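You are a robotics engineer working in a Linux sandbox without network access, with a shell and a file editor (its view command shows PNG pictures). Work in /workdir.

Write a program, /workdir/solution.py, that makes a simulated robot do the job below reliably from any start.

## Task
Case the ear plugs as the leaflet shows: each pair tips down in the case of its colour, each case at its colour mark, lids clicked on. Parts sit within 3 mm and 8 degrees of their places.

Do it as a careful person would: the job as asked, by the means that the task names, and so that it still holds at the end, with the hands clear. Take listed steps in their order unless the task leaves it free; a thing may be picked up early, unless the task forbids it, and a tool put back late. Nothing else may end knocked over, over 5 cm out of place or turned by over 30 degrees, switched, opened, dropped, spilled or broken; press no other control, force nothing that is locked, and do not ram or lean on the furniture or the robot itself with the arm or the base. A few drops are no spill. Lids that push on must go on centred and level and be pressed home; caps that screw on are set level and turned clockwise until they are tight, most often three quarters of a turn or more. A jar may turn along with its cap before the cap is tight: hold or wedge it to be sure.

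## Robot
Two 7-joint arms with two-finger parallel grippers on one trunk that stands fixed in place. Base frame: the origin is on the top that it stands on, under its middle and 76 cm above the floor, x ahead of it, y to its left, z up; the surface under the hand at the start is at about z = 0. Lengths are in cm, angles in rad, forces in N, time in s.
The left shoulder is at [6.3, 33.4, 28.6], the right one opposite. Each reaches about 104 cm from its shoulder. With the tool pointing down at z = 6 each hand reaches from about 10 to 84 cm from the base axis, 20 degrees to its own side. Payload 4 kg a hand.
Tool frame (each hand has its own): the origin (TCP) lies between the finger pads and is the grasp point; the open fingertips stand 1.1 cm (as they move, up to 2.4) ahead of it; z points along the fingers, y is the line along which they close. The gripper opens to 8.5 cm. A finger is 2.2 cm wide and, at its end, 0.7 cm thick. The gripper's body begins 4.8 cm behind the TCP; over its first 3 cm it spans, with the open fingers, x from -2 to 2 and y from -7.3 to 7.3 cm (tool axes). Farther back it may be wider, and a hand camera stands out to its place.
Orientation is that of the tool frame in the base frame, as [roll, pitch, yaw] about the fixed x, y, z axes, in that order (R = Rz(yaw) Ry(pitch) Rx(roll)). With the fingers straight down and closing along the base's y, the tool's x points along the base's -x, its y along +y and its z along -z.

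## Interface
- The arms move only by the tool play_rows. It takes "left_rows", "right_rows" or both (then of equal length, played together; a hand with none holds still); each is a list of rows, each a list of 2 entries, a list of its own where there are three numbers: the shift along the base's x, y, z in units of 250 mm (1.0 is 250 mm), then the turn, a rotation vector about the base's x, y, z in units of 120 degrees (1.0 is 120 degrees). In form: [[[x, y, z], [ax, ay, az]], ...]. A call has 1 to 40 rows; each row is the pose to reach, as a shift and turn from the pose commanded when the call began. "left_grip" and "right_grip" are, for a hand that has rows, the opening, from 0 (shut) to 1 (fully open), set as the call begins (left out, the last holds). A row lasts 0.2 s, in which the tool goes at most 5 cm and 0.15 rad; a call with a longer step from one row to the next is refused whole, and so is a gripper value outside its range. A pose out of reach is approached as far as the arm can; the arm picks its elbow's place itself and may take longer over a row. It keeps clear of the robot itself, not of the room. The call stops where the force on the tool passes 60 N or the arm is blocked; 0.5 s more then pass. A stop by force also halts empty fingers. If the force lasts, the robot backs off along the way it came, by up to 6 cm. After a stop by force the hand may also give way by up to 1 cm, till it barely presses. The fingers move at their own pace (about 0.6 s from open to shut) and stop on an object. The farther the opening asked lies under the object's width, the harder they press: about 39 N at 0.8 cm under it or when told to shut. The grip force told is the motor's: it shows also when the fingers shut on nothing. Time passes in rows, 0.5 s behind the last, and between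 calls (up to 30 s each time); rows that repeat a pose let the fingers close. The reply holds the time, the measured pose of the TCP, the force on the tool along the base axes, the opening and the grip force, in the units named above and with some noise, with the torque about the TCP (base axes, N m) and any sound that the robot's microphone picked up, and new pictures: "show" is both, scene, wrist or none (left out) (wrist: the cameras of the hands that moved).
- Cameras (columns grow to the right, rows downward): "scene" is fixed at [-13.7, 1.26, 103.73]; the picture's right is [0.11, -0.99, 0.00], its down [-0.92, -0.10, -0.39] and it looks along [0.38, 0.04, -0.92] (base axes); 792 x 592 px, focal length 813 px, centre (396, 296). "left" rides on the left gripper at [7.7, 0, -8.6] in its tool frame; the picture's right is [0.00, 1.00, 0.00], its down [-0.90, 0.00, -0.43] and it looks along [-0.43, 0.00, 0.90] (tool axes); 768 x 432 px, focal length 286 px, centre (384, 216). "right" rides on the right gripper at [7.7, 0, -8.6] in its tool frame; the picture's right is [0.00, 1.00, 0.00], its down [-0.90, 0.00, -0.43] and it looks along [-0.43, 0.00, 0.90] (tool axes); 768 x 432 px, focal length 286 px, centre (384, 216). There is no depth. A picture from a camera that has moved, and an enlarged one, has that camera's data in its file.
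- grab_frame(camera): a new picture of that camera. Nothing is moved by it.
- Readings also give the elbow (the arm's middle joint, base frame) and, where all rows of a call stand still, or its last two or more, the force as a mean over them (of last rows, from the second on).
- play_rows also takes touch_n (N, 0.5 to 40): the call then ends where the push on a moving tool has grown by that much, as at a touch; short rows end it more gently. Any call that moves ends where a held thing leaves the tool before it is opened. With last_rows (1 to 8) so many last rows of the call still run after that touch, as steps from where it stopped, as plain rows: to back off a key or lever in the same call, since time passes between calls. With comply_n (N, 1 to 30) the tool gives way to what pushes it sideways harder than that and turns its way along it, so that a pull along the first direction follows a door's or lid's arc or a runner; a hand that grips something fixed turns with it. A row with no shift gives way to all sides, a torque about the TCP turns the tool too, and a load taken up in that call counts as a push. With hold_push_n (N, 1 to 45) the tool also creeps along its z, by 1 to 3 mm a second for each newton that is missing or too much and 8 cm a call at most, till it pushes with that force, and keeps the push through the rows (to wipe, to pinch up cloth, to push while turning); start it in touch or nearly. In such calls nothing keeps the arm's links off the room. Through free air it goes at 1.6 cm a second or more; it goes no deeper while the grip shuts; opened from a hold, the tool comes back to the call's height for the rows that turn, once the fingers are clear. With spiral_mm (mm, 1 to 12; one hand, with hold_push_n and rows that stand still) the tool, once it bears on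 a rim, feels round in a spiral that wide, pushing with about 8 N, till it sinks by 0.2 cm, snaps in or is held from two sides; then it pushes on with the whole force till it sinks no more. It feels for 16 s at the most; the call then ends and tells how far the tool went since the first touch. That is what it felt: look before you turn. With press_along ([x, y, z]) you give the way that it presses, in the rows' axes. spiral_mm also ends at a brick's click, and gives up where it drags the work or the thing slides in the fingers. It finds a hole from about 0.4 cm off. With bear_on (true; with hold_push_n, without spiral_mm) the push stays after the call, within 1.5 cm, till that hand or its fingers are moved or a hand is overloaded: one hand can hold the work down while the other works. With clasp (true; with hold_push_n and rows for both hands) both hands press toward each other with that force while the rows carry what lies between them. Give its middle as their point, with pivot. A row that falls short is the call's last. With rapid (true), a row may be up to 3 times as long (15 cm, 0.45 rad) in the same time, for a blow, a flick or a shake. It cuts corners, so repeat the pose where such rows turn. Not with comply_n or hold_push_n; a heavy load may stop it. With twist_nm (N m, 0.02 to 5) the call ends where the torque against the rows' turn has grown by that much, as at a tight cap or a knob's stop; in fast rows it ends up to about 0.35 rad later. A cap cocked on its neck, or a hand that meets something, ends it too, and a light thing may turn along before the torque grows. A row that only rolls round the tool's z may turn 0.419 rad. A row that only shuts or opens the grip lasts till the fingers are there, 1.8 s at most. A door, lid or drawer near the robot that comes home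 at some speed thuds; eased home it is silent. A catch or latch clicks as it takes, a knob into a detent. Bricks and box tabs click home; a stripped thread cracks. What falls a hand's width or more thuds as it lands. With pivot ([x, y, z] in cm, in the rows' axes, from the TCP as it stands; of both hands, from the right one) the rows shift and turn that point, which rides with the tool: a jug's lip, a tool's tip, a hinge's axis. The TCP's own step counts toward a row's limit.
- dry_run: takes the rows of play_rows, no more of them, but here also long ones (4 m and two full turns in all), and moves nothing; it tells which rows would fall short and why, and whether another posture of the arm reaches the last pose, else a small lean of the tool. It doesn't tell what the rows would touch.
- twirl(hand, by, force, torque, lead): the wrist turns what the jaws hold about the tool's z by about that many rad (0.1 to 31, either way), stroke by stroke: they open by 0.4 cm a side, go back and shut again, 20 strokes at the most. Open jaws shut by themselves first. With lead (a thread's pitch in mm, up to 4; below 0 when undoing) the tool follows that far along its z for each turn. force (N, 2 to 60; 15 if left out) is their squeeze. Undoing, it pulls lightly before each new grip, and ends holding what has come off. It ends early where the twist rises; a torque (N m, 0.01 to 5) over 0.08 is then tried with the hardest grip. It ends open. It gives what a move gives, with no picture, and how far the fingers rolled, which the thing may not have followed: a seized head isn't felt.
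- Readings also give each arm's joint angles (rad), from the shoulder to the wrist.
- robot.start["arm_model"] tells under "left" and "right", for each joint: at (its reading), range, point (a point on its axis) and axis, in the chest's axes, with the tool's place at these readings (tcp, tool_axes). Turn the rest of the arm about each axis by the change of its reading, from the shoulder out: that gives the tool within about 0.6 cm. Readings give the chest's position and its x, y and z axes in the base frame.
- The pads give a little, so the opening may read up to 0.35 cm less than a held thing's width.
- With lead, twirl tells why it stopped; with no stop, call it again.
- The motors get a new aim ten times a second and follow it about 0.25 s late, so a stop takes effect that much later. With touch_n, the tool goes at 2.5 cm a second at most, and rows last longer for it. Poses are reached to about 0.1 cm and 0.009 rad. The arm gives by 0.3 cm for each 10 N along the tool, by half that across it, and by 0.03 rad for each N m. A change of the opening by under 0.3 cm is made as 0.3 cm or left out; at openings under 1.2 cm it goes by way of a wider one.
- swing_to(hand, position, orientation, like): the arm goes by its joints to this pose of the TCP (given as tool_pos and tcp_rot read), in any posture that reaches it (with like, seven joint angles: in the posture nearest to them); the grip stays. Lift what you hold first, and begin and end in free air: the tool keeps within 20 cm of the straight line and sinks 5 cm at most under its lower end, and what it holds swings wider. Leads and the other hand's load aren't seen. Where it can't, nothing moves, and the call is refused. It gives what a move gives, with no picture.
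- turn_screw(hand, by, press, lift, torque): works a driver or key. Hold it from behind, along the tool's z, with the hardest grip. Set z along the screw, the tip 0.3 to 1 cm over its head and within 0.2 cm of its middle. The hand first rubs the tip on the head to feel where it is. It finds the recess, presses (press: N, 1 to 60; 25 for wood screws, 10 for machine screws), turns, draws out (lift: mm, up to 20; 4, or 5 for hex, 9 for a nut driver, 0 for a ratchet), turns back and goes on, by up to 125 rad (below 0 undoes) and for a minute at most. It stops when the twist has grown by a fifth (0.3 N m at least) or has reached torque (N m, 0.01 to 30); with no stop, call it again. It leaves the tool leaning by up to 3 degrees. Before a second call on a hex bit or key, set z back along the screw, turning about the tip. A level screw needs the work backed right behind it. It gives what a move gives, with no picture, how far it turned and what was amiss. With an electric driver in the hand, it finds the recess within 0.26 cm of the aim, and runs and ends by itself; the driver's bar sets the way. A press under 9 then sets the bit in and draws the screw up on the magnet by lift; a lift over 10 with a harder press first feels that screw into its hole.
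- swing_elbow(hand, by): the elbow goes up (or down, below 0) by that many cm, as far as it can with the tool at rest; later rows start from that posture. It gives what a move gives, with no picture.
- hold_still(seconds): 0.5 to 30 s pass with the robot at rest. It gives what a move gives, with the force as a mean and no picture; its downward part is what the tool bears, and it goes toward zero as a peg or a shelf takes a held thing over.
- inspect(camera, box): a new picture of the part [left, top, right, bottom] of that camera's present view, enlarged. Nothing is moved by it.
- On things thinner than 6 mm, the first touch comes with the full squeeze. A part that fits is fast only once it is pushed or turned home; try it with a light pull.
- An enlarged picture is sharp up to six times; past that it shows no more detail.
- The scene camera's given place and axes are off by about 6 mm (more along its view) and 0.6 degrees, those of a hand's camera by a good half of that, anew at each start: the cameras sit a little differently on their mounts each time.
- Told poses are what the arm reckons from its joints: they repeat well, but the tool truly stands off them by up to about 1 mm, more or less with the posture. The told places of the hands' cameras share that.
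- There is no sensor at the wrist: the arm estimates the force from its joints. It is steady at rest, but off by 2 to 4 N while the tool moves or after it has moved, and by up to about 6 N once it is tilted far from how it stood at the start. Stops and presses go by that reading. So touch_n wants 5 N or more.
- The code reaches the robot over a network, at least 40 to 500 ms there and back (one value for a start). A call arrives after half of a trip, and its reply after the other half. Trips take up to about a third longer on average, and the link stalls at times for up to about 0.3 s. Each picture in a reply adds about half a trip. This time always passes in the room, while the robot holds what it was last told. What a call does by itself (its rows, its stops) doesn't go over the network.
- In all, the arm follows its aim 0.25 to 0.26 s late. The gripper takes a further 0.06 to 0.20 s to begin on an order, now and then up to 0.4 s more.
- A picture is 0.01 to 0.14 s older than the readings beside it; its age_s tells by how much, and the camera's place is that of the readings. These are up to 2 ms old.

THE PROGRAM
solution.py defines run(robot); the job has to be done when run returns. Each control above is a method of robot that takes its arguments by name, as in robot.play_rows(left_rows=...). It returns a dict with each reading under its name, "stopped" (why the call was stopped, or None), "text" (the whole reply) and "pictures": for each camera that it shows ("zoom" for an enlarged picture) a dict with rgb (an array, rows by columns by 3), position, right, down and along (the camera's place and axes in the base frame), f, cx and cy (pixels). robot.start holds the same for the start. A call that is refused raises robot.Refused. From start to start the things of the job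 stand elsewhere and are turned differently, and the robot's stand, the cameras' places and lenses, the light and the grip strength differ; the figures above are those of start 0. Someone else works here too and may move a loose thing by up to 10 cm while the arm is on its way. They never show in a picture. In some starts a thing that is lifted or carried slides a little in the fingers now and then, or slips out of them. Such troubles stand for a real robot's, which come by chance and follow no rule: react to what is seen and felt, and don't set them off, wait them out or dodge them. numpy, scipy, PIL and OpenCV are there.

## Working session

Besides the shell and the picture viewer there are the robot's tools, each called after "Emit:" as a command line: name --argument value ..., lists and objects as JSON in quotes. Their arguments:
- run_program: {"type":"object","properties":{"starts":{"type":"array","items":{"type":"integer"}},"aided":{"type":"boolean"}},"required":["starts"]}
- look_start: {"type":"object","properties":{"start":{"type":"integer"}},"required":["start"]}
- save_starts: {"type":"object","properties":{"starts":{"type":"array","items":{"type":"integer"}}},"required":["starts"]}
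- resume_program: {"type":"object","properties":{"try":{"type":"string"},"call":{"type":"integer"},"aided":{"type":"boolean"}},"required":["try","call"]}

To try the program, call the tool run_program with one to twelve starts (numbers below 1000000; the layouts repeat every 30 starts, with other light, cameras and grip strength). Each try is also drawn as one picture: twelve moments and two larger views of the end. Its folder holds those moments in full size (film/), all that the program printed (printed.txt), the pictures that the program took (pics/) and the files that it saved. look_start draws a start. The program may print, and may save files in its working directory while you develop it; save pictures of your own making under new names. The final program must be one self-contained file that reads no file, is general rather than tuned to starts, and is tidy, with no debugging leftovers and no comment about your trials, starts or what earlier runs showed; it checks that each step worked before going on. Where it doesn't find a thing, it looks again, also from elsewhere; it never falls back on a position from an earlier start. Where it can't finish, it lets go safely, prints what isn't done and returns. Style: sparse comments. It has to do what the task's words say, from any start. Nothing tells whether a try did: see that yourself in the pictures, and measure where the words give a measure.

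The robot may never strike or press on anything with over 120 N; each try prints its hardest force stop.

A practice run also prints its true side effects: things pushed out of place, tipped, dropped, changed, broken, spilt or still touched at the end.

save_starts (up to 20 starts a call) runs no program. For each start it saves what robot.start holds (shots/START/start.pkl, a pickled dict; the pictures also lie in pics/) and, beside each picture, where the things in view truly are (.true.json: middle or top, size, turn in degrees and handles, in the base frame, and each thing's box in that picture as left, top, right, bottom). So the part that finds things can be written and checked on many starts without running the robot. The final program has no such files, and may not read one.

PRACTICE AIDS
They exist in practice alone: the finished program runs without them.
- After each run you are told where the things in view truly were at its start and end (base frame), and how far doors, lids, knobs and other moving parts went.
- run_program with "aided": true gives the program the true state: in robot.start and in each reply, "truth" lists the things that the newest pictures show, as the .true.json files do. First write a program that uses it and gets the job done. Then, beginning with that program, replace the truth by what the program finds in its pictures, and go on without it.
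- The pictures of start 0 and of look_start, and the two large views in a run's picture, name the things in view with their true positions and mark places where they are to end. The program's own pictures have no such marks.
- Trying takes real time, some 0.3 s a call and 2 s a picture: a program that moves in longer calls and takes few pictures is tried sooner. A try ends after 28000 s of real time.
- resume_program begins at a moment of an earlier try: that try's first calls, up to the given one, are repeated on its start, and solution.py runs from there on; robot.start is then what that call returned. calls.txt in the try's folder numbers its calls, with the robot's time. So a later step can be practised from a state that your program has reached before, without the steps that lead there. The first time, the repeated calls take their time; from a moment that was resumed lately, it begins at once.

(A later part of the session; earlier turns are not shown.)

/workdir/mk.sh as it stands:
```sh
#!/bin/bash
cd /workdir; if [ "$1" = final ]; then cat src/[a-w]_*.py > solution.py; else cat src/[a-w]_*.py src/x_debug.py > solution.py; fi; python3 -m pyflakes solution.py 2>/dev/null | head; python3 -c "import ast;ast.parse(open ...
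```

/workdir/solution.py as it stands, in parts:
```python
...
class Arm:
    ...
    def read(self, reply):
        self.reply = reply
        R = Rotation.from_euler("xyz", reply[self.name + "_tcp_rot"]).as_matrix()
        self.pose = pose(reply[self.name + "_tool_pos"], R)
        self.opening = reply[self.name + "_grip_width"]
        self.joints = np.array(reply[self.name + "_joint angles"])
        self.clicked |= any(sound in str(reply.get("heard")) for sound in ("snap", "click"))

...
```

```bash
cd /workdir && ./mk.sh final && awk 'length>120' solution.py | wc -l && wc -l solution.py && cp solution.py final_v60.py && diff final_v55.py final_v60.py; python -c "import ast;ast.parse(open('solution.py').read())"; python -m pyflakes solution.py 2>/dev/null | head
```

```text
1660 solution.py
0
1660 solution.py
1179a1180,1183
>                 if norm(stand[:3, 3] - self.stand[:3, 3]) > 0.4:  # the board and its load may have moved along
>                     self.stands = {}
>                     for thing in self.loose:
>                         thing.score = min(thing.score, 0.45)
1212,1214c1216,1217
<         if self.board is None:
<             under_stand = self.stand @ pose((3.2, 0, BOARD_TOP - STAND_TOP))
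<             self.board = fit(BOARD, under_stand, views, "any", (1, 0.6, 0.3), FLAT)[0]
---
>         board = self.stand @ pose((3.2, 0, BOARD_TOP - STAND_TOP)) if self.board is None else self.board
>         self.board = fit(BOARD, board, views, "any", (1, 0.6, 0.3), FLAT)[0]
1425c1428,1430
<             stand, score = fit(STAND, self.stand, [view], "any", (0.35, 0.2, 0.12, 0.1), (1, 1, 1e-3, 1e-4, 1e-4, 0.01))
---
>             fits = [fit(STAND, shifted(self.stand, Y * y), [view], "any", (0.35, 0.2, 0.12, 0.1),
>                         (1, 1, 1e-3, 1e-4, 1e-4, 0.01)) for y in (0, 0.6, -0.6, 1.2, -1.2)]
>             stand, score = max(fits, key=lambda found: found[1] + 0.05 * (found is fits[0]))
```

Emit:
run_program --starts '[421,452,483,514,545,576,607,638,669,700]'

```text
start 421: the program ran to its end; ended at 754 s after 584 calls; force stops 0; side effects: none; picture: runs/060_start421/film.png
truly, at the start (base frame, cm): sample case middle [24.1, 20.8, 2.1], turned 93.0 degrees; sample ear plug middle [21.3, -32.4, 2.6], turned -90.0 degrees; sample ear plug middle [29.2, -21.4, 2.4], turned 79.0 degrees; sample case middle [33.8, 15.0, 2.1], turned 172.0 degrees; sample ear plug middle [14.7, -21.9, 1.5], turned 66.0 degrees; sample ear plug middle [23.3, -38.2, 2.4], turned -106.0 degrees; sample case middle [29.4, 28.5, 2.1], turned 178.0 degrees; sample ear plug middle [14.9, -33.9, 1.5], turned -3.0 degrees; sample ear plug middle [30.6, -28.9, 2.4], turned -11.0 degrees; sample case middle [19.0, 12.5, 2.1], turned -63.0 degrees; sample ear plug middle [14.9, -25.5, 1.5], turned -40.0 degrees; sample ear plug middle [27.7, -32.4, 2.6], turned -90.0 degrees; sample case lid middle [35.3, 8.2, 2.1], turned -86.0 degrees; sample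 case lid middle [35.3, -0.6, 2.1], turned -96.0 degrees; sample case lid middle [38.0, -9.9, 2.1], turned -96.0 degrees; sample case lid middle [35.3, -18.2, 2.1], turned -92.0 degrees
truly, at the end (base frame, cm): sample case middle [25.5, 4.3, 3.5], turned 90.0 degrees; sample ear plug middle [25.6, 3.1, 4.4], turned -86.0 degrees; sample ear plug middle [25.6, 5.4, 4.4], turned 105.0 degrees; sample case middle [25.5, -2.0, 3.5], turned 90.0 degrees; sample ear plug middle [25.6, -0.8, 4.4], turned 47.0 degrees; sample ear plug middle [25.5, -3.1, 4.4], turned -66.0 degrees; sample case middle [25.6, -8.2, 3.5], turned 90.0 degrees; sample ear plug middle [25.5, -9.3, 4.4], turned -125.0 degrees; sample ear plug middle [25.5, -7.0, 4.4], turned 77.0 degrees; sample case middle [25.5, -14.4, 3.5], turned -90.0 degrees; sample ear plug middle [25.6, -13.2, 4.4], turned -115.0 degrees; sample ear plug middle [25.6, -15.5, 4.4], turned -85.0 degrees; sample case lid middle [25.6, -8.2, 5.3], turned -90.0 degrees; sample case lid middle [25.6, -2.0, 5.4], turned -90.0 degrees; sample case lid middle [25.5, -14.3, 5.4], turned -90.0 degrees; sample case lid middle [25.5, 4.3, 5.3], turned -90.0 degrees
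All done.

start 452: the program ran to its end; ended at 880 s after 732 calls; force stops 0; side effects: none; picture: runs/060_start452/film.png
truly, at the start (base frame, cm): sample case middle [21.3, 26.6, 2.1], turned -178.0 degrees; sample ear plug middle [21.1, -29.8, 2.4], turned -19.0 degrees; sample ear plug middle [32.7, -19.0, 2.6], turned -90.0 degrees; sample case middle [36.6, 20.6, 2.1], turned 118.0 degrees; sample ear plug middle [22.0, -19.0, 2.4], turned 150.0 degrees; sample ear plug middle [32.7, -31.6, 2.6], turned -90.0 degrees; sample case middle [36.3, 31.6, 2.1], turned 89.0 degrees; sample ear plug middle [19.7, -35.3, 1.5], turned 166.0 degrees; sample ear plug middle [36.3, -23.7, 2.4], turned 6.0 degrees; sample case middle [20.9, 17.0, 2.1], turned -52.0 degrees; sample ear plug middle [23.7, -21.9, 2.4], turned -157.0 degrees; sample ear plug middle [36.1, -26.4, 2.4], turned 107.0 degrees; sample case lid middle [38.2, 11.5, 2.1], turned -174.0 degrees; sample case lid middle [41.5, 4.3, 2.1], turned -175.0 degrees; sample case lid middle [43.2, -1.8, 2.1], turned -90.0 degrees; sample case lid middle [39.5, -16.0, 2.1], turned -136.0 degrees
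truly, at the end (base frame, cm): sample case middle [30.5, 9.3, 3.5], turned 90.0 degrees; sample case middle [30.5, 3.1, 3.5], turned 90.0 degrees; sample case middle [30.5, -3.1, 3.5], turned 90.0 degrees; sample ear plug middle [30.5, -4.3, 4.4], turned 166.0 degrees; sample ear plug middle [30.5, -1.9, 4.4], turned 14.0 degrees; sample case middle [30.5, -9.3, 3.5], turned -90.0 degrees; sample ear plug middle [30.5, -10.5, 4.4], turned -74.0 degrees; sample ear plug middle [30.5, -8.2, 4.4], turned -159.0 degrees; sample case lid middle [30.5, 9.3, 5.3], turned -90.0 degrees; sample case lid middle [30.5, -9.3, 5.3], turned -90.0 degrees; sample case lid middle [30.5, -3.1, 5.3], turned -90.0 degrees; sample case lid middle [30.5, 3.1, 5.3], turned -90.0 degrees; mobile phone middle [25.3, -65.5, 32.4], turned -112.0 degrees; camera head middle [30.3, -59.6, 38.6], turned to -0.0 degrees (shut -45.0, open 45.0); camera swivel arm middle [30.6, -58.5, 38.3], turned to -0.0 degrees (shut -90.0, open 90.0); pocket camera middle [30.0, -60.1, 33.4], turned -112.0 degrees
truly, parts that move: camera head turns from -45 (shut) to 45 (open) degrees: -0 at the start, -0 to -0 on the way, -0 at the end; camera swivel arm turns from -90 (shut) to 90 (open) degrees: -0 at the start, -0 to -0 on the way, -0 at the end
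red case: the right arm didn't get there: stopped in row 4 (right hand): the held thing left the tool; the commanded pose is now the measured one
purple case: the right arm didn't get there: stopped in row 4 (right hand): the held thing left the tool; the commanded pose is now the measured one
red plug: the left arm didn't get there: stopped in row 5 (left hand): the held thing left the tool; the commanded pose is now the measured one
All done.

start 483: the program ran to its end; ended at 726 s after 649 calls; force stops 0; side effects: none; picture: runs/060_start483/film.png
truly, at the start (base frame, cm): sample case middle [29.3, 23.0, 2.1], turned 116.0 degrees; sample ear plug middle [21.3, -31.5, 2.4], turned -5.0 degrees; sample ear plug middle [32.7, -24.0, 2.6], turned -90.0 degrees; sample case middle [34.7, 14.5, 2.1], turned -98.0 degrees; sample ear plug middle [22.5, -25.3, 2.4], turned 54.0 degrees; sample ear plug middle [37.8, -41.1, 1.5], turned -176.0 degrees; sample case middle [35.1, 23.8, 2.1], turned -94.0 degrees; sample ear plug middle [30.4, -38.4, 2.4], turned 115.0 degrees; sample ear plug middle [32.7, -28.2, 2.6], turned -90.0 degrees; sample case middle [18.9, 13.3, 1.7], turned -103.0 degrees; sample ear plug middle [26.3, -28.2, 2.6], turned -90.0 degrees; sample ear plug middle [36.6, -30.7, 2.4], turned 17.0 degrees; sample case lid middle [41.0, 10.5, 2.1], turned 100.0 degrees; sample case lid middle [41.0, 1.3, 2.1], turned 87.0 degrees; sample case lid middle [40.3, -9.4, 2.1], turned -87.0 degrees; sample case lid middle [43.2, -17.1, 2.1], turned 152.0 degrees
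truly, at the end (base frame, cm): sample case middle [30.5, 4.2, 3.5], turned 90.0 degrees; sample case middle [30.5, -1.9, 3.5], turned -90.0 degrees; sample case middle [30.5, -8.1, 3.5], turned -90.0 degrees; sample ear plug middle [30.5, -9.2, 4.4], turned -143.0 degrees; sample ear plug middle [30.5, -6.9, 4.4], turned -161.0 degrees; sample case middle [30.5, -14.3, 3.5], turned -90.0 degrees; sample ear plug middle [30.4, -15.5, 4.4], turned -101.0 degrees; sample ear plug middle [30.4, -13.1, 4.4], turned 17.0 degrees; sample case lid middle [30.5, -14.3, 5.3], turned 90.0 degrees; sample case lid middle [30.5, -8.1, 5.3], turned 90.0 degrees; sample case lid middle [30.5, 4.2, 5.3], turned -90.0 degrees; sample case lid middle [30.5, -1.9, 5.3], turned 90.0 degrees; camera head middle [30.3, -64.6, 38.6], turned to -0.0 degrees (shut -45.0, open 45.0); mobile phone middle [25.3, -70.5, 32.4], turned -112.0 degrees; camera swivel arm middle [30.6, -63.5, 38.3], turned to -0.0 degrees (shut -90.0, open 90.0); pocket camera middle [30.0, -65.1, 33.4], turned -112.0 degrees
truly, parts that move: right mouse button slides from 0 (shut) to 1 (open) mm: -0 at the start, -0 to -0 on the way, -0 at the end; camera head turns from -45 (shut) to 45 (open) degrees: -0 at the start, -0 to -0 on the way, -0 at the end; camera swivel arm turns from -90 (shut) to 90 (open) degrees: -0 at the start, -0 to -0 on the way, -0 at the end
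red case: the red case isn't where it was
purple plug: the left arm didn't get there: stopped in row 4 (left hand): the held thing left the tool; the commanded pose is now the measured one
All done.

start 514: the program ran to its end; ended at 772 s after 655 calls; force stops 0; side effects: none; picture: runs/060_start514/film.png
truly, at the start (base frame, cm): sample case middle [14.7, 27.7, 1.9], turned 67.0 degrees; sample ear plug middle [21.3, -32.4, 2.6], turned -90.0 degrees; sample ear plug middle [27.7, -24.0, 2.6], turned -90.0 degrees; sample case middle [30.0, 12.3, 2.1], turned 81.0 degrees; sample ear plug middle [21.3, -24.0, 2.6], turned -90.0 degrees; sample ear plug middle [24.7, -39.7, 2.4], turned 25.0 degrees; sample case middle [28.5, 21.6, 2.1], turned -41.0 degrees; sample ear plug middle [17.7, -41.5, 0.6], turned 2.0 degrees; sample ear plug middle [24.6, -29.6, 2.4], turned 115.0 degrees; sample case middle [18.7, 19.7, 2.1], turned 151.0 degrees; sample ear plug middle [18.5, -26.3, 2.4], turned -137.0 degrees; sample ear plug middle [30.4, -32.6, 2.4], turned -172.0 degrees; sample case lid middle [35.3, 8.2, 2.1], turned -86.0 degrees; sample case lid middle [35.1, -1.8, 2.1], turned 132.0 degrees; sample case lid middle [37.3, -10.7, 2.1], turned -64.0 degrees; sample case lid middle [32.1, -19.7, 2.1], turned -92.0 degrees
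truly, at the end (base frame, cm): sample case middle [25.5, 4.3, 3.5], turned 90.0 degrees; sample ear plug middle [25.5, 3.1, 4.4], turned -87.0 degrees; sample ear plug middle [25.5, 5.4, 4.4], turned -93.0 degrees; sample case middle [25.5, -1.9, 3.5], turned 90.0 degrees; sample ear plug middle [25.5, -3.0, 4.4], turned -76.0 degrees; sample ear plug middle [25.4, -0.8, 4.4], turned 50.0 degrees; sample case middle [25.5, -8.1, 3.5], turned -90.0 degrees; sample ear plug middle [25.4, -9.3, 4.4], turned -100.0 degrees; sample ear plug middle [25.5, -7.0, 4.4], turned -162.0 degrees; sample case middle [25.5, -14.3, 3.5], turned 90.0 degrees; sample ear plug middle [25.4, -15.5, 4.4], turned -45.0 degrees; sample ear plug middle [25.4, -13.2, 4.4], turned -80.0 degrees; sample case lid middle [25.5, 4.3, 5.4], turned -90.0 degrees; sample case lid middle [25.5, -1.9, 5.3], turned 90.0 degrees; sample case lid middle [25.5, -14.3, 5.3], turned -90.0 degrees; sample case lid middle [25.5, -8.1, 5.4], turned -90.0 degrees
All done.

start 545: the program ran to its end; ended at 639 s after 584 calls; force stops 0; side effects: none; picture: runs/060_start545/film.png
truly, at the start (base frame, cm): sample case middle [19.7, 34.5, 1.9], turned -2.0 degrees; sample ear plug middle [23.4, -25.5, 2.4], turned -146.0 degrees; sample ear plug middle [36.4, -19.8, 2.4], turned -24.0 degrees; sample case middle [34.7, 19.5, 2.1], turned -98.0 degrees; sample ear plug middle [23.0, -17.2, 2.4], turned -6.0 degrees; sample ear plug middle [38.1, -29.3, 2.4], turned -163.0 degrees; sample case middle [32.3, 32.9, 2.1], turned 68.0 degrees; sample ear plug middle [21.4, -33.1, 2.4], turned 151.0 degrees; sample ear plug middle [32.7, -23.2, 2.6], turned -90.0 degrees; sample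 case middle [23.4, 17.2, 2.1], turned 18.0 degrees; sample ear plug middle [19.4, -22.1, 1.5], turned -130.0 degrees; sample ear plug middle [30.1, -27.7, 2.4], turned -120.0 degrees; sample case lid middle [40.5, 15.1, 2.1], turned -109.0 degrees; sample case lid middle [40.3, 4.4, 2.1], turned -96.0 degrees; sample case lid middle [40.3, -4.4, 2.1], turned -87.0 degrees; sample case lid middle [40.3, -13.2, 2.1], turned -92.0 degrees
truly, at the end (base frame, cm): sample case middle [30.6, 9.2, 3.5], turned -90.0 degrees; sample ear plug middle [30.6, 8.1, 4.4], turned -57.0 degrees; sample ear plug middle [30.6, 10.4, 4.4], turned -26.0 degrees; sample case middle [30.5, 3.1, 3.5], turned -90.0 degrees; sample ear plug middle [30.5, 1.9, 4.4], turned -54.0 degrees; sample case middle [30.5, -3.1, 3.5], turned 90.0 degrees; sample ear plug middle [30.5, -1.9, 4.4], turned 156.0 degrees; sample ear plug middle [30.5, -4.3, 4.4], turned -102.0 degrees; sample case middle [30.5, -9.3, 3.5], turned 90.0 degrees; sample ear plug middle [30.4, -8.2, 4.4], turned -131.0 degrees; sample ear plug middle [30.4, -10.4, 4.4], turned -28.0 degrees; sample case lid middle [30.5, -9.3, 5.3], turned -90.0 degrees; sample case lid middle [30.6, 9.2, 5.3], turned -90.0 degrees; sample case lid middle [30.5, 3.1, 5.4], turned -90.0 degrees; sample case lid middle [30.5, -3.1, 5.3], turned -90.0 degrees; mobile phone middle [25.3, -65.5, 32.4], turned -112.0 degrees
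All done.

start 576: the program ran to its end; ended at 725 s after 603 calls; force stops 0; side effects: none; picture: runs/060_start576/film.png
truly, at the start (base frame, cm): sample case middle [24.3, 28.5, 2.1], turned -114.0 degrees; sample ear plug middle [24.7, -24.8, 2.4], turned 128.0 degrees; sample ear plug middle [27.7, -19.0, 2.6], turned -90.0 degrees; sample case middle [33.1, 21.6, 2.1], turned 13.0 degrees; sample ear plug middle [16.0, -18.9, 2.4], turned -94.0 degrees; sample ear plug middle [31.3, -34.8, 2.4], turned -154.0 degrees; sample case middle [30.1, 28.8, 2.1], turned -94.0 degrees; sample ear plug middle [14.4, -31.2, 1.5], turned -149.0 degrees; sample ear plug middle [33.5, -23.1, 2.4], turned 60.0 degrees; sample case middle [14.5, 15.1, 1.8], turned 151.0 degrees; sample ear plug middle [17.0, -23.0, 2.4], turned -91.0 degrees; sample ear plug middle [30.7, -27.3, 2.4], turned -180.0 degrees; sample case lid middle [35.3, 13.2, 2.1], turned -86.0 degrees; sample case lid middle [35.3, 4.4, 2.1], turned -96.0 degrees; sample case lid middle [35.3, -4.4, 2.1], turned -87.0 degrees; sample case lid middle [35.3, -13.2, 2.1], turned -92.0 degrees
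truly, at the end (base frame, cm): sample case middle [25.5, 9.3, 3.5], turned -90.0 degrees; sample ear plug middle [25.5, 10.4, 4.4], turned -139.0 degrees; sample ear plug middle [25.5, 8.1, 4.4], turned -74.0 degrees; sample case middle [25.5, 3.0, 3.5], turned 90.0 degrees; sample ear plug middle [25.5, 4.2, 4.4], turned -78.0 degrees; sample ear plug middle [25.5, 1.9, 4.4], turned -167.0 degrees; sample case middle [25.5, -3.1, 3.5], turned -90.0 degrees; sample ear plug middle [25.4, -4.2, 4.4], turned 103.0 degrees; sample ear plug middle [25.5, -1.9, 4.4], turned 70.0 degrees; sample case middle [25.5, -9.3, 3.5], turned 90.0 degrees; sample ear plug middle [25.4, -10.5, 4.4], turned -74.0 degrees; sample ear plug middle [25.4, -8.2, 4.4], turned -83.0 degrees; sample case lid middle [25.4, -3.1, 5.4], turned -90.0 degrees; sample case lid middle [25.5, 9.3, 5.4], turned -90.0 degrees; sample case lid middle [25.5, 3.0, 5.3], turned -90.0 degrees; sample case lid middle [25.5, -9.3, 5.4], turned -90.0 degrees
white plug: the white plug can't be got at
All done.

start 607: the program ran to its end; ended at 806 s after 692 calls; force stops 0; side effects: none; picture: runs/060_start607/film.png
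truly, at the start (base frame, cm): sample case middle [28.6, 24.9, 2.1], turned 58.0 degrees; sample ear plug middle [26.3, -32.4, 2.6], turned -90.0 degrees; sample ear plug middle [32.7, -24.0, 2.6], turned -90.0 degrees; sample case middle [34.7, 14.5, 2.1], turned -98.0 degrees; sample ear plug middle [23.6, -21.1, 2.4], turned 26.0 degrees; sample ear plug middle [35.0, -35.6, 2.4], turned 20.0 degrees; sample case middle [35.8, 25.6, 2.1], turned -164.0 degrees; sample ear plug middle [18.9, -37.6, 0.6], turned 125.0 degrees; sample ear plug middle [32.7, -28.2, 2.6], turned -90.0 degrees; sample case middle [21.9, 18.5, 2.1], turned 73.0 degrees; sample ear plug middle [21.3, -26.0, 2.4], turned -52.0 degrees; sample ear plug middle [32.7, -32.4, 2.6], turned -90.0 degrees; sample case lid middle [40.7, 3.9, 2.1], turned 136.0 degrees; sample case lid middle [40.3, -3.1, 2.1], turned -23.0 degrees; sample case lid middle [39.7, -10.8, 2.1], turned 49.0 degrees; sample case lid middle [44.9, -18.0, 2.0], turned -8.0 degrees
truly, at the end (base frame, cm): sample case middle [30.5, 4.3, 3.5], turned 90.0 degrees; sample ear plug middle [30.5, 3.1, 4.4], turned -91.0 degrees; sample ear plug middle [30.5, 5.4, 4.4], turned -62.0 degrees; sample case middle [30.6, -1.9, 3.5], turned -90.0 degrees; sample ear plug middle [30.6, -0.7, 4.4], turned -35.0 degrees; sample ear plug middle [30.6, -3.0, 4.4], turned 107.0 degrees; sample case middle [30.5, -8.1, 3.5], turned -90.0 degrees; sample ear plug middle [30.5, -9.2, 4.4], turned 120.0 degrees; sample ear plug middle [30.5, -6.9, 4.4], turned -90.0 degrees; sample case middle [30.5, -14.3, 3.5], turned 90.0 degrees; sample ear plug middle [30.5, -13.2, 4.4], turned 15.0 degrees; sample ear plug middle [30.5, -15.4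, 4.4], turned -104.0 degrees; sample case lid middle [30.5, 4.3, 5.4], turned 90.0 degrees; sample case lid middle [30.5, -14.3, 5.3], turned -90.0 degrees; sample case lid middle [30.6, -1.9, 5.3], turned 90.0 degrees; sample case lid middle [30.5, -8.1, 5.3], turned -90.0 degrees
truly, parts that move: right mouse button slides from 0 (shut) to 1 (open) mm: -0 at the start, -0 to -0 on the way, -0 at the end
purple case: the right arm didn't get there: stopped in row 8 (right hand): the held thing left the tool; the commanded pose is now the measured one
All done.

start 638: the program ran to its end; ended at 695 s after 604 calls; force stops 0; side effects: none; picture: runs/060_start638/film.png
truly, at the start (base frame, cm): sample case middle [21.3, 22.4, 2.1], turned -105.0 degrees; sample ear plug middle [22.9, -37.6, 2.4], turned -108.0 degrees; sample ear plug middle [35.0, -20.6, 2.4], turned 0.0 degrees; sample case middle [34.7, 14.5, 2.1], turned -98.0 degrees; sample ear plug middle [24.1, -24.0, 2.4], turned 99.0 degrees; sample ear plug middle [35.0, -40.9, 1.5], turned -44.0 degrees; sample case middle [31.2, 22.6, 2.1], turned 48.0 degrees; sample ear plug middle [24.8, -42.2, 0.6], turned 170.0 degrees; sample ear plug middle [32.7, -28.2, 2.6], turned -90.0 degrees; sample case middle [24.5, 13.2, 2.1], turned 75.0 degrees; sample ear plug middle [24.3, -28.6, 2.4], turned 83.0 degrees; sample ear plug middle [29.3, -37.3, 2.4], turned -133.0 degrees; sample case lid middle [41.5, 9.7, 2.1], turned 122.0 degrees; sample case lid middle [40.3, -0.6, 2.1], turned -96.0 degrees; sample case lid middle [40.3, -9.4, 2.1], turned -87.0 degrees; sample case lid middle [40.3, -18.2, 2.1], turned -92.0 degrees
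truly, at the end (base frame, cm): sample case middle [30.5, 4.3, 3.5], turned -90.0 degrees; sample case middle [30.5, -1.9, 3.5], turned -90.0 degrees; sample case middle [30.5, -8.1, 3.5], turned 90.0 degrees; sample ear plug middle [30.5, -9.2, 4.4], turned -14.0 degrees; sample ear plug middle [30.5, -6.9, 4.4], turned -96.0 degrees; sample case middle [30.5, -14.3, 3.5], turned 90.0 degrees; sample ear plug middle [30.5, -13.2, 4.4], turned 88.0 degrees; sample ear plug middle [30.5, -15.5, 4.4], turned 138.0 degrees; sample case lid middle [30.5, -8.1, 5.3], turned 90.0 degrees; sample case lid middle [30.5, -1.9, 5.3], turned -90.0 degrees; sample case lid middle [30.4, 4.3, 5.4], turned -90.0 degrees; sample case lid middle [30.5, -14.3, 5.4], turned -90.0 degrees; camera head middle [30.3, -64.5, 38.6], turned to -0.0 degrees (shut -45.0, open 45.0); mobile phone middle [25.3, -70.4, 32.4], turned -112.0 degrees; camera swivel arm middle [30.6, -63.5, 38.3], turned to -0.0 degrees (shut -90.0, open 90.0); pocket camera middle [30.0, -65.1, 33.4], turned -112.0 degrees
truly, parts that move: right mouse button slides from 0 (shut) to 1 (open) mm: -0 at the start, -0 to -0 on the way, -0 at the end; camera head turns from -45 (shut) to 45 (open) degrees: -0 at the start, -0 to -0 on the way, -0 at the end; camera swivel arm turns from -90 (shut) to 90 (open) degrees: -0 at the start, -0 to -0 on the way, -0 at the end
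All done.

start 669: the program ran to its end; ended at 749 s after 571 calls; force stops 0; side effects: none; picture: runs/060_start669/film.png
truly, at the start (base frame, cm): sample case middle [19.3, 25.7, 2.1], turned -81.0 degrees; sample ear plug middle [24.4, -32.4, 2.4], turned -165.0 degrees; sample ear plug middle [29.6, -24.8, 2.4], turned 66.0 degrees; sample case middle [28.2, 12.4, 2.1], turned -76.0 degrees; sample ear plug middle [21.3, -24.0, 2.6], turned -90.0 degrees; sample ear plug middle [30.8, -39.9, 2.4], turned -49.0 degrees; sample case middle [33.8, 29.5, 2.1], turned 71.0 degrees; sample ear plug middle [17.3, -34.3, 2.4], turned -40.0 degrees; sample ear plug middle [27.7, -28.2, 2.6], turned -90.0 degrees; sample case middle [19.1, 14.9, 2.1], turned -147.0 degrees; sample ear plug middle [18.9, -29.5, 2.4], turned -115.0 degrees; sample ear plug middle [30.3, -31.6, 2.4], turned 58.0 degrees; sample case lid middle [35.3, 8.2, 2.1], turned -86.0 degrees; sample case lid middle [35.3, -0.6, 2.1], turned -96.0 degrees; sample case lid middle [35.3, -9.4, 2.1], turned -87.0 degrees; sample case lid middle [37.3, -17.7, 2.1], turned 91.0 degrees
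truly, at the end (base frame, cm): sample case middle [25.5, 4.3, 3.5], turned -90.0 degrees; sample ear plug middle [25.5, 5.4, 4.4], turned -77.0 degrees; sample ear plug middle [25.5, 3.1, 4.4], turned 69.0 degrees; sample case middle [25.5, -1.9, 3.5], turned -90.0 degrees; sample ear plug middle [25.5, -3.1, 4.4], turned -94.0 degrees; sample ear plug middle [25.5, -0.8, 4.4], turned -77.0 degrees; sample case middle [25.5, -8.1, 3.5], turned 90.0 degrees; sample ear plug middle [25.5, -7.0, 4.4], turned -131.0 degrees; sample ear plug middle [25.5, -9.3, 4.4], turned -103.0 degrees; sample case middle [25.5, -14.4, 3.5], turned -90.0 degrees; sample ear plug middle [25.5, -15.5, 4.4], turned 162.0 degrees; sample ear plug middle [25.5, -13.2, 4.4], turned -32.0 degrees; sample case lid middle [25.6, -14.4, 5.4], turned -90.0 degrees; sample case lid middle [25.5, 4.2, 5.4], turned -90.0 degrees; sample case lid middle [25.5, -8.1, 5.3], turned -90.0 degrees; sample case lid middle [25.5, -1.9, 5.3], turned 90.0 degrees
All done.

start 700: the program ran to its end; ended at 657 s after 581 calls; force stops 0; side effects: none; picture: runs/060_start700/film.png
truly, at the start (base frame, cm): sample case middle [26.6, 27.5, 2.1], turned 85.0 degrees; sample ear plug middle [23.2, -34.3, 2.4], turned -95.0 degrees; sample ear plug middle [30.3, -23.3, 2.4], turned -91.0 degrees; sample case middle [34.3, 17.4, 2.1], turned 64.0 degrees; sample ear plug middle [26.3, -21.2, 2.4], turned -21.0 degrees; sample ear plug middle [28.9, -39.8, 2.4], turned 59.0 degrees; sample case middle [34.6, 25.6, 2.1], turned -180.0 degrees; sample ear plug middle [21.2, -39.5, 2.4], turned -148.0 degrees; sample ear plug middle [36.6, -29.5, 2.4], turned 51.0 degrees;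 sample case middle [20.7, 22.9, 2.1], turned -112.0 degrees; sample ear plug middle [19.6, -25.4, 1.5], turned 148.0 degrees; sample ear plug middle [32.7, -32.4, 2.6], turned -90.0 degrees; sample case lid middle [40.3, 8.2, 2.1], turned -86.0 degrees; sample case lid middle [41.7, -0.6, 2.1], turned -156.0 degrees; sample case lid middle [40.3, -9.4, 2.1], turned -87.0 degrees; sample case lid middle [38.5, -18.1, 2.1], turned 143.0 degrees
truly, at the end (base frame, cm): sample case middle [30.5, 4.3, 3.5], turned 90.0 degrees; sample ear plug middle [30.5, 5.4, 4.4], turned -7.0 degrees; sample ear plug middle [30.6, 3.2, 4.4], turned -3.0 degrees; sample case middle [30.5, -1.9, 3.5], turned 90.0 degrees; sample ear plug middle [30.5, -3.0, 4.4], turned 167.0 degrees; sample ear plug middle [30.5, -0.7, 4.4], turned 27.0 degrees; sample case middle [30.5, -8.2, 3.5], turned -90.0 degrees; sample ear plug middle [30.6, -9.3, 4.4], turned -152.0 degrees; sample ear plug middle [30.6, -7.0, 4.4], turned 47.0 degrees; sample case middle [30.6, -14.4, 3.5], turned -90.0 degrees; sample ear plug middle [30.5, -13.2, 4.4], turned 142.0 degrees; sample ear plug middle [30.5, -15.5, 4.4], turned -95.0 degrees; sample case lid middle [30.6, -14.4, 5.3], turned -90.0 degrees; sample case lid middle [30.5, -8.2, 5.3], turned -90.0 degrees; sample case lid middle [30.5, 4.3, 5.3], turned -90.0 degrees; sample case lid middle [30.5, -1.9, 5.3], turned 90.0 degrees
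All done.
```

```bash
cd /workdir && cat fin.py | head -40; python fin.py 060 452 483 545 638; ls runs/060_start452 runs/060_start452/film
```

```text
# fin.py RUN START... : the frames taken just before each lid goes on
import sys,glob,json,cv2,numpy as np
rows=[]
for s in sys.argv[2:]:
    d=f'runs/{sys.argv[1]}_start{s}'
    fs=sorted((f for f in glob.glob(d+'/pics/*.png') if 'scene' not in f),key=lambda f:int(f.split('/')[-1].split('_')[0]))
    fs=[f for g,f in zip(fs,fs[1:]) if 'zoom' in g and 'zoom' not in f and int(f.split('/')[-1].split('_')[0])-int(g.split('/')[-1].split('_')[0])==1][-4:]
    ims=[cv2.imread(f)[60:400,130:640] for f in fs[:3]]; cv2.putText(ims[0],s,(8,36),0,1.2,(0,255,255),2); rows.append(np.hstack(ims))
cv2.imwrite('v/a.png',np.vstack(rows))
runs/060_start452:
calls.txt
film
film.png
pics
printed.txt
solution.py

runs/060_start452/film:
00_0s.png
01_38s.png
02_76s.png
03_99s.png
04_148s.png
05_208s.png
06_289s.png
07_409s.png
08_566s.png
09_665s.png
10_778s.png
11_880s.png
```

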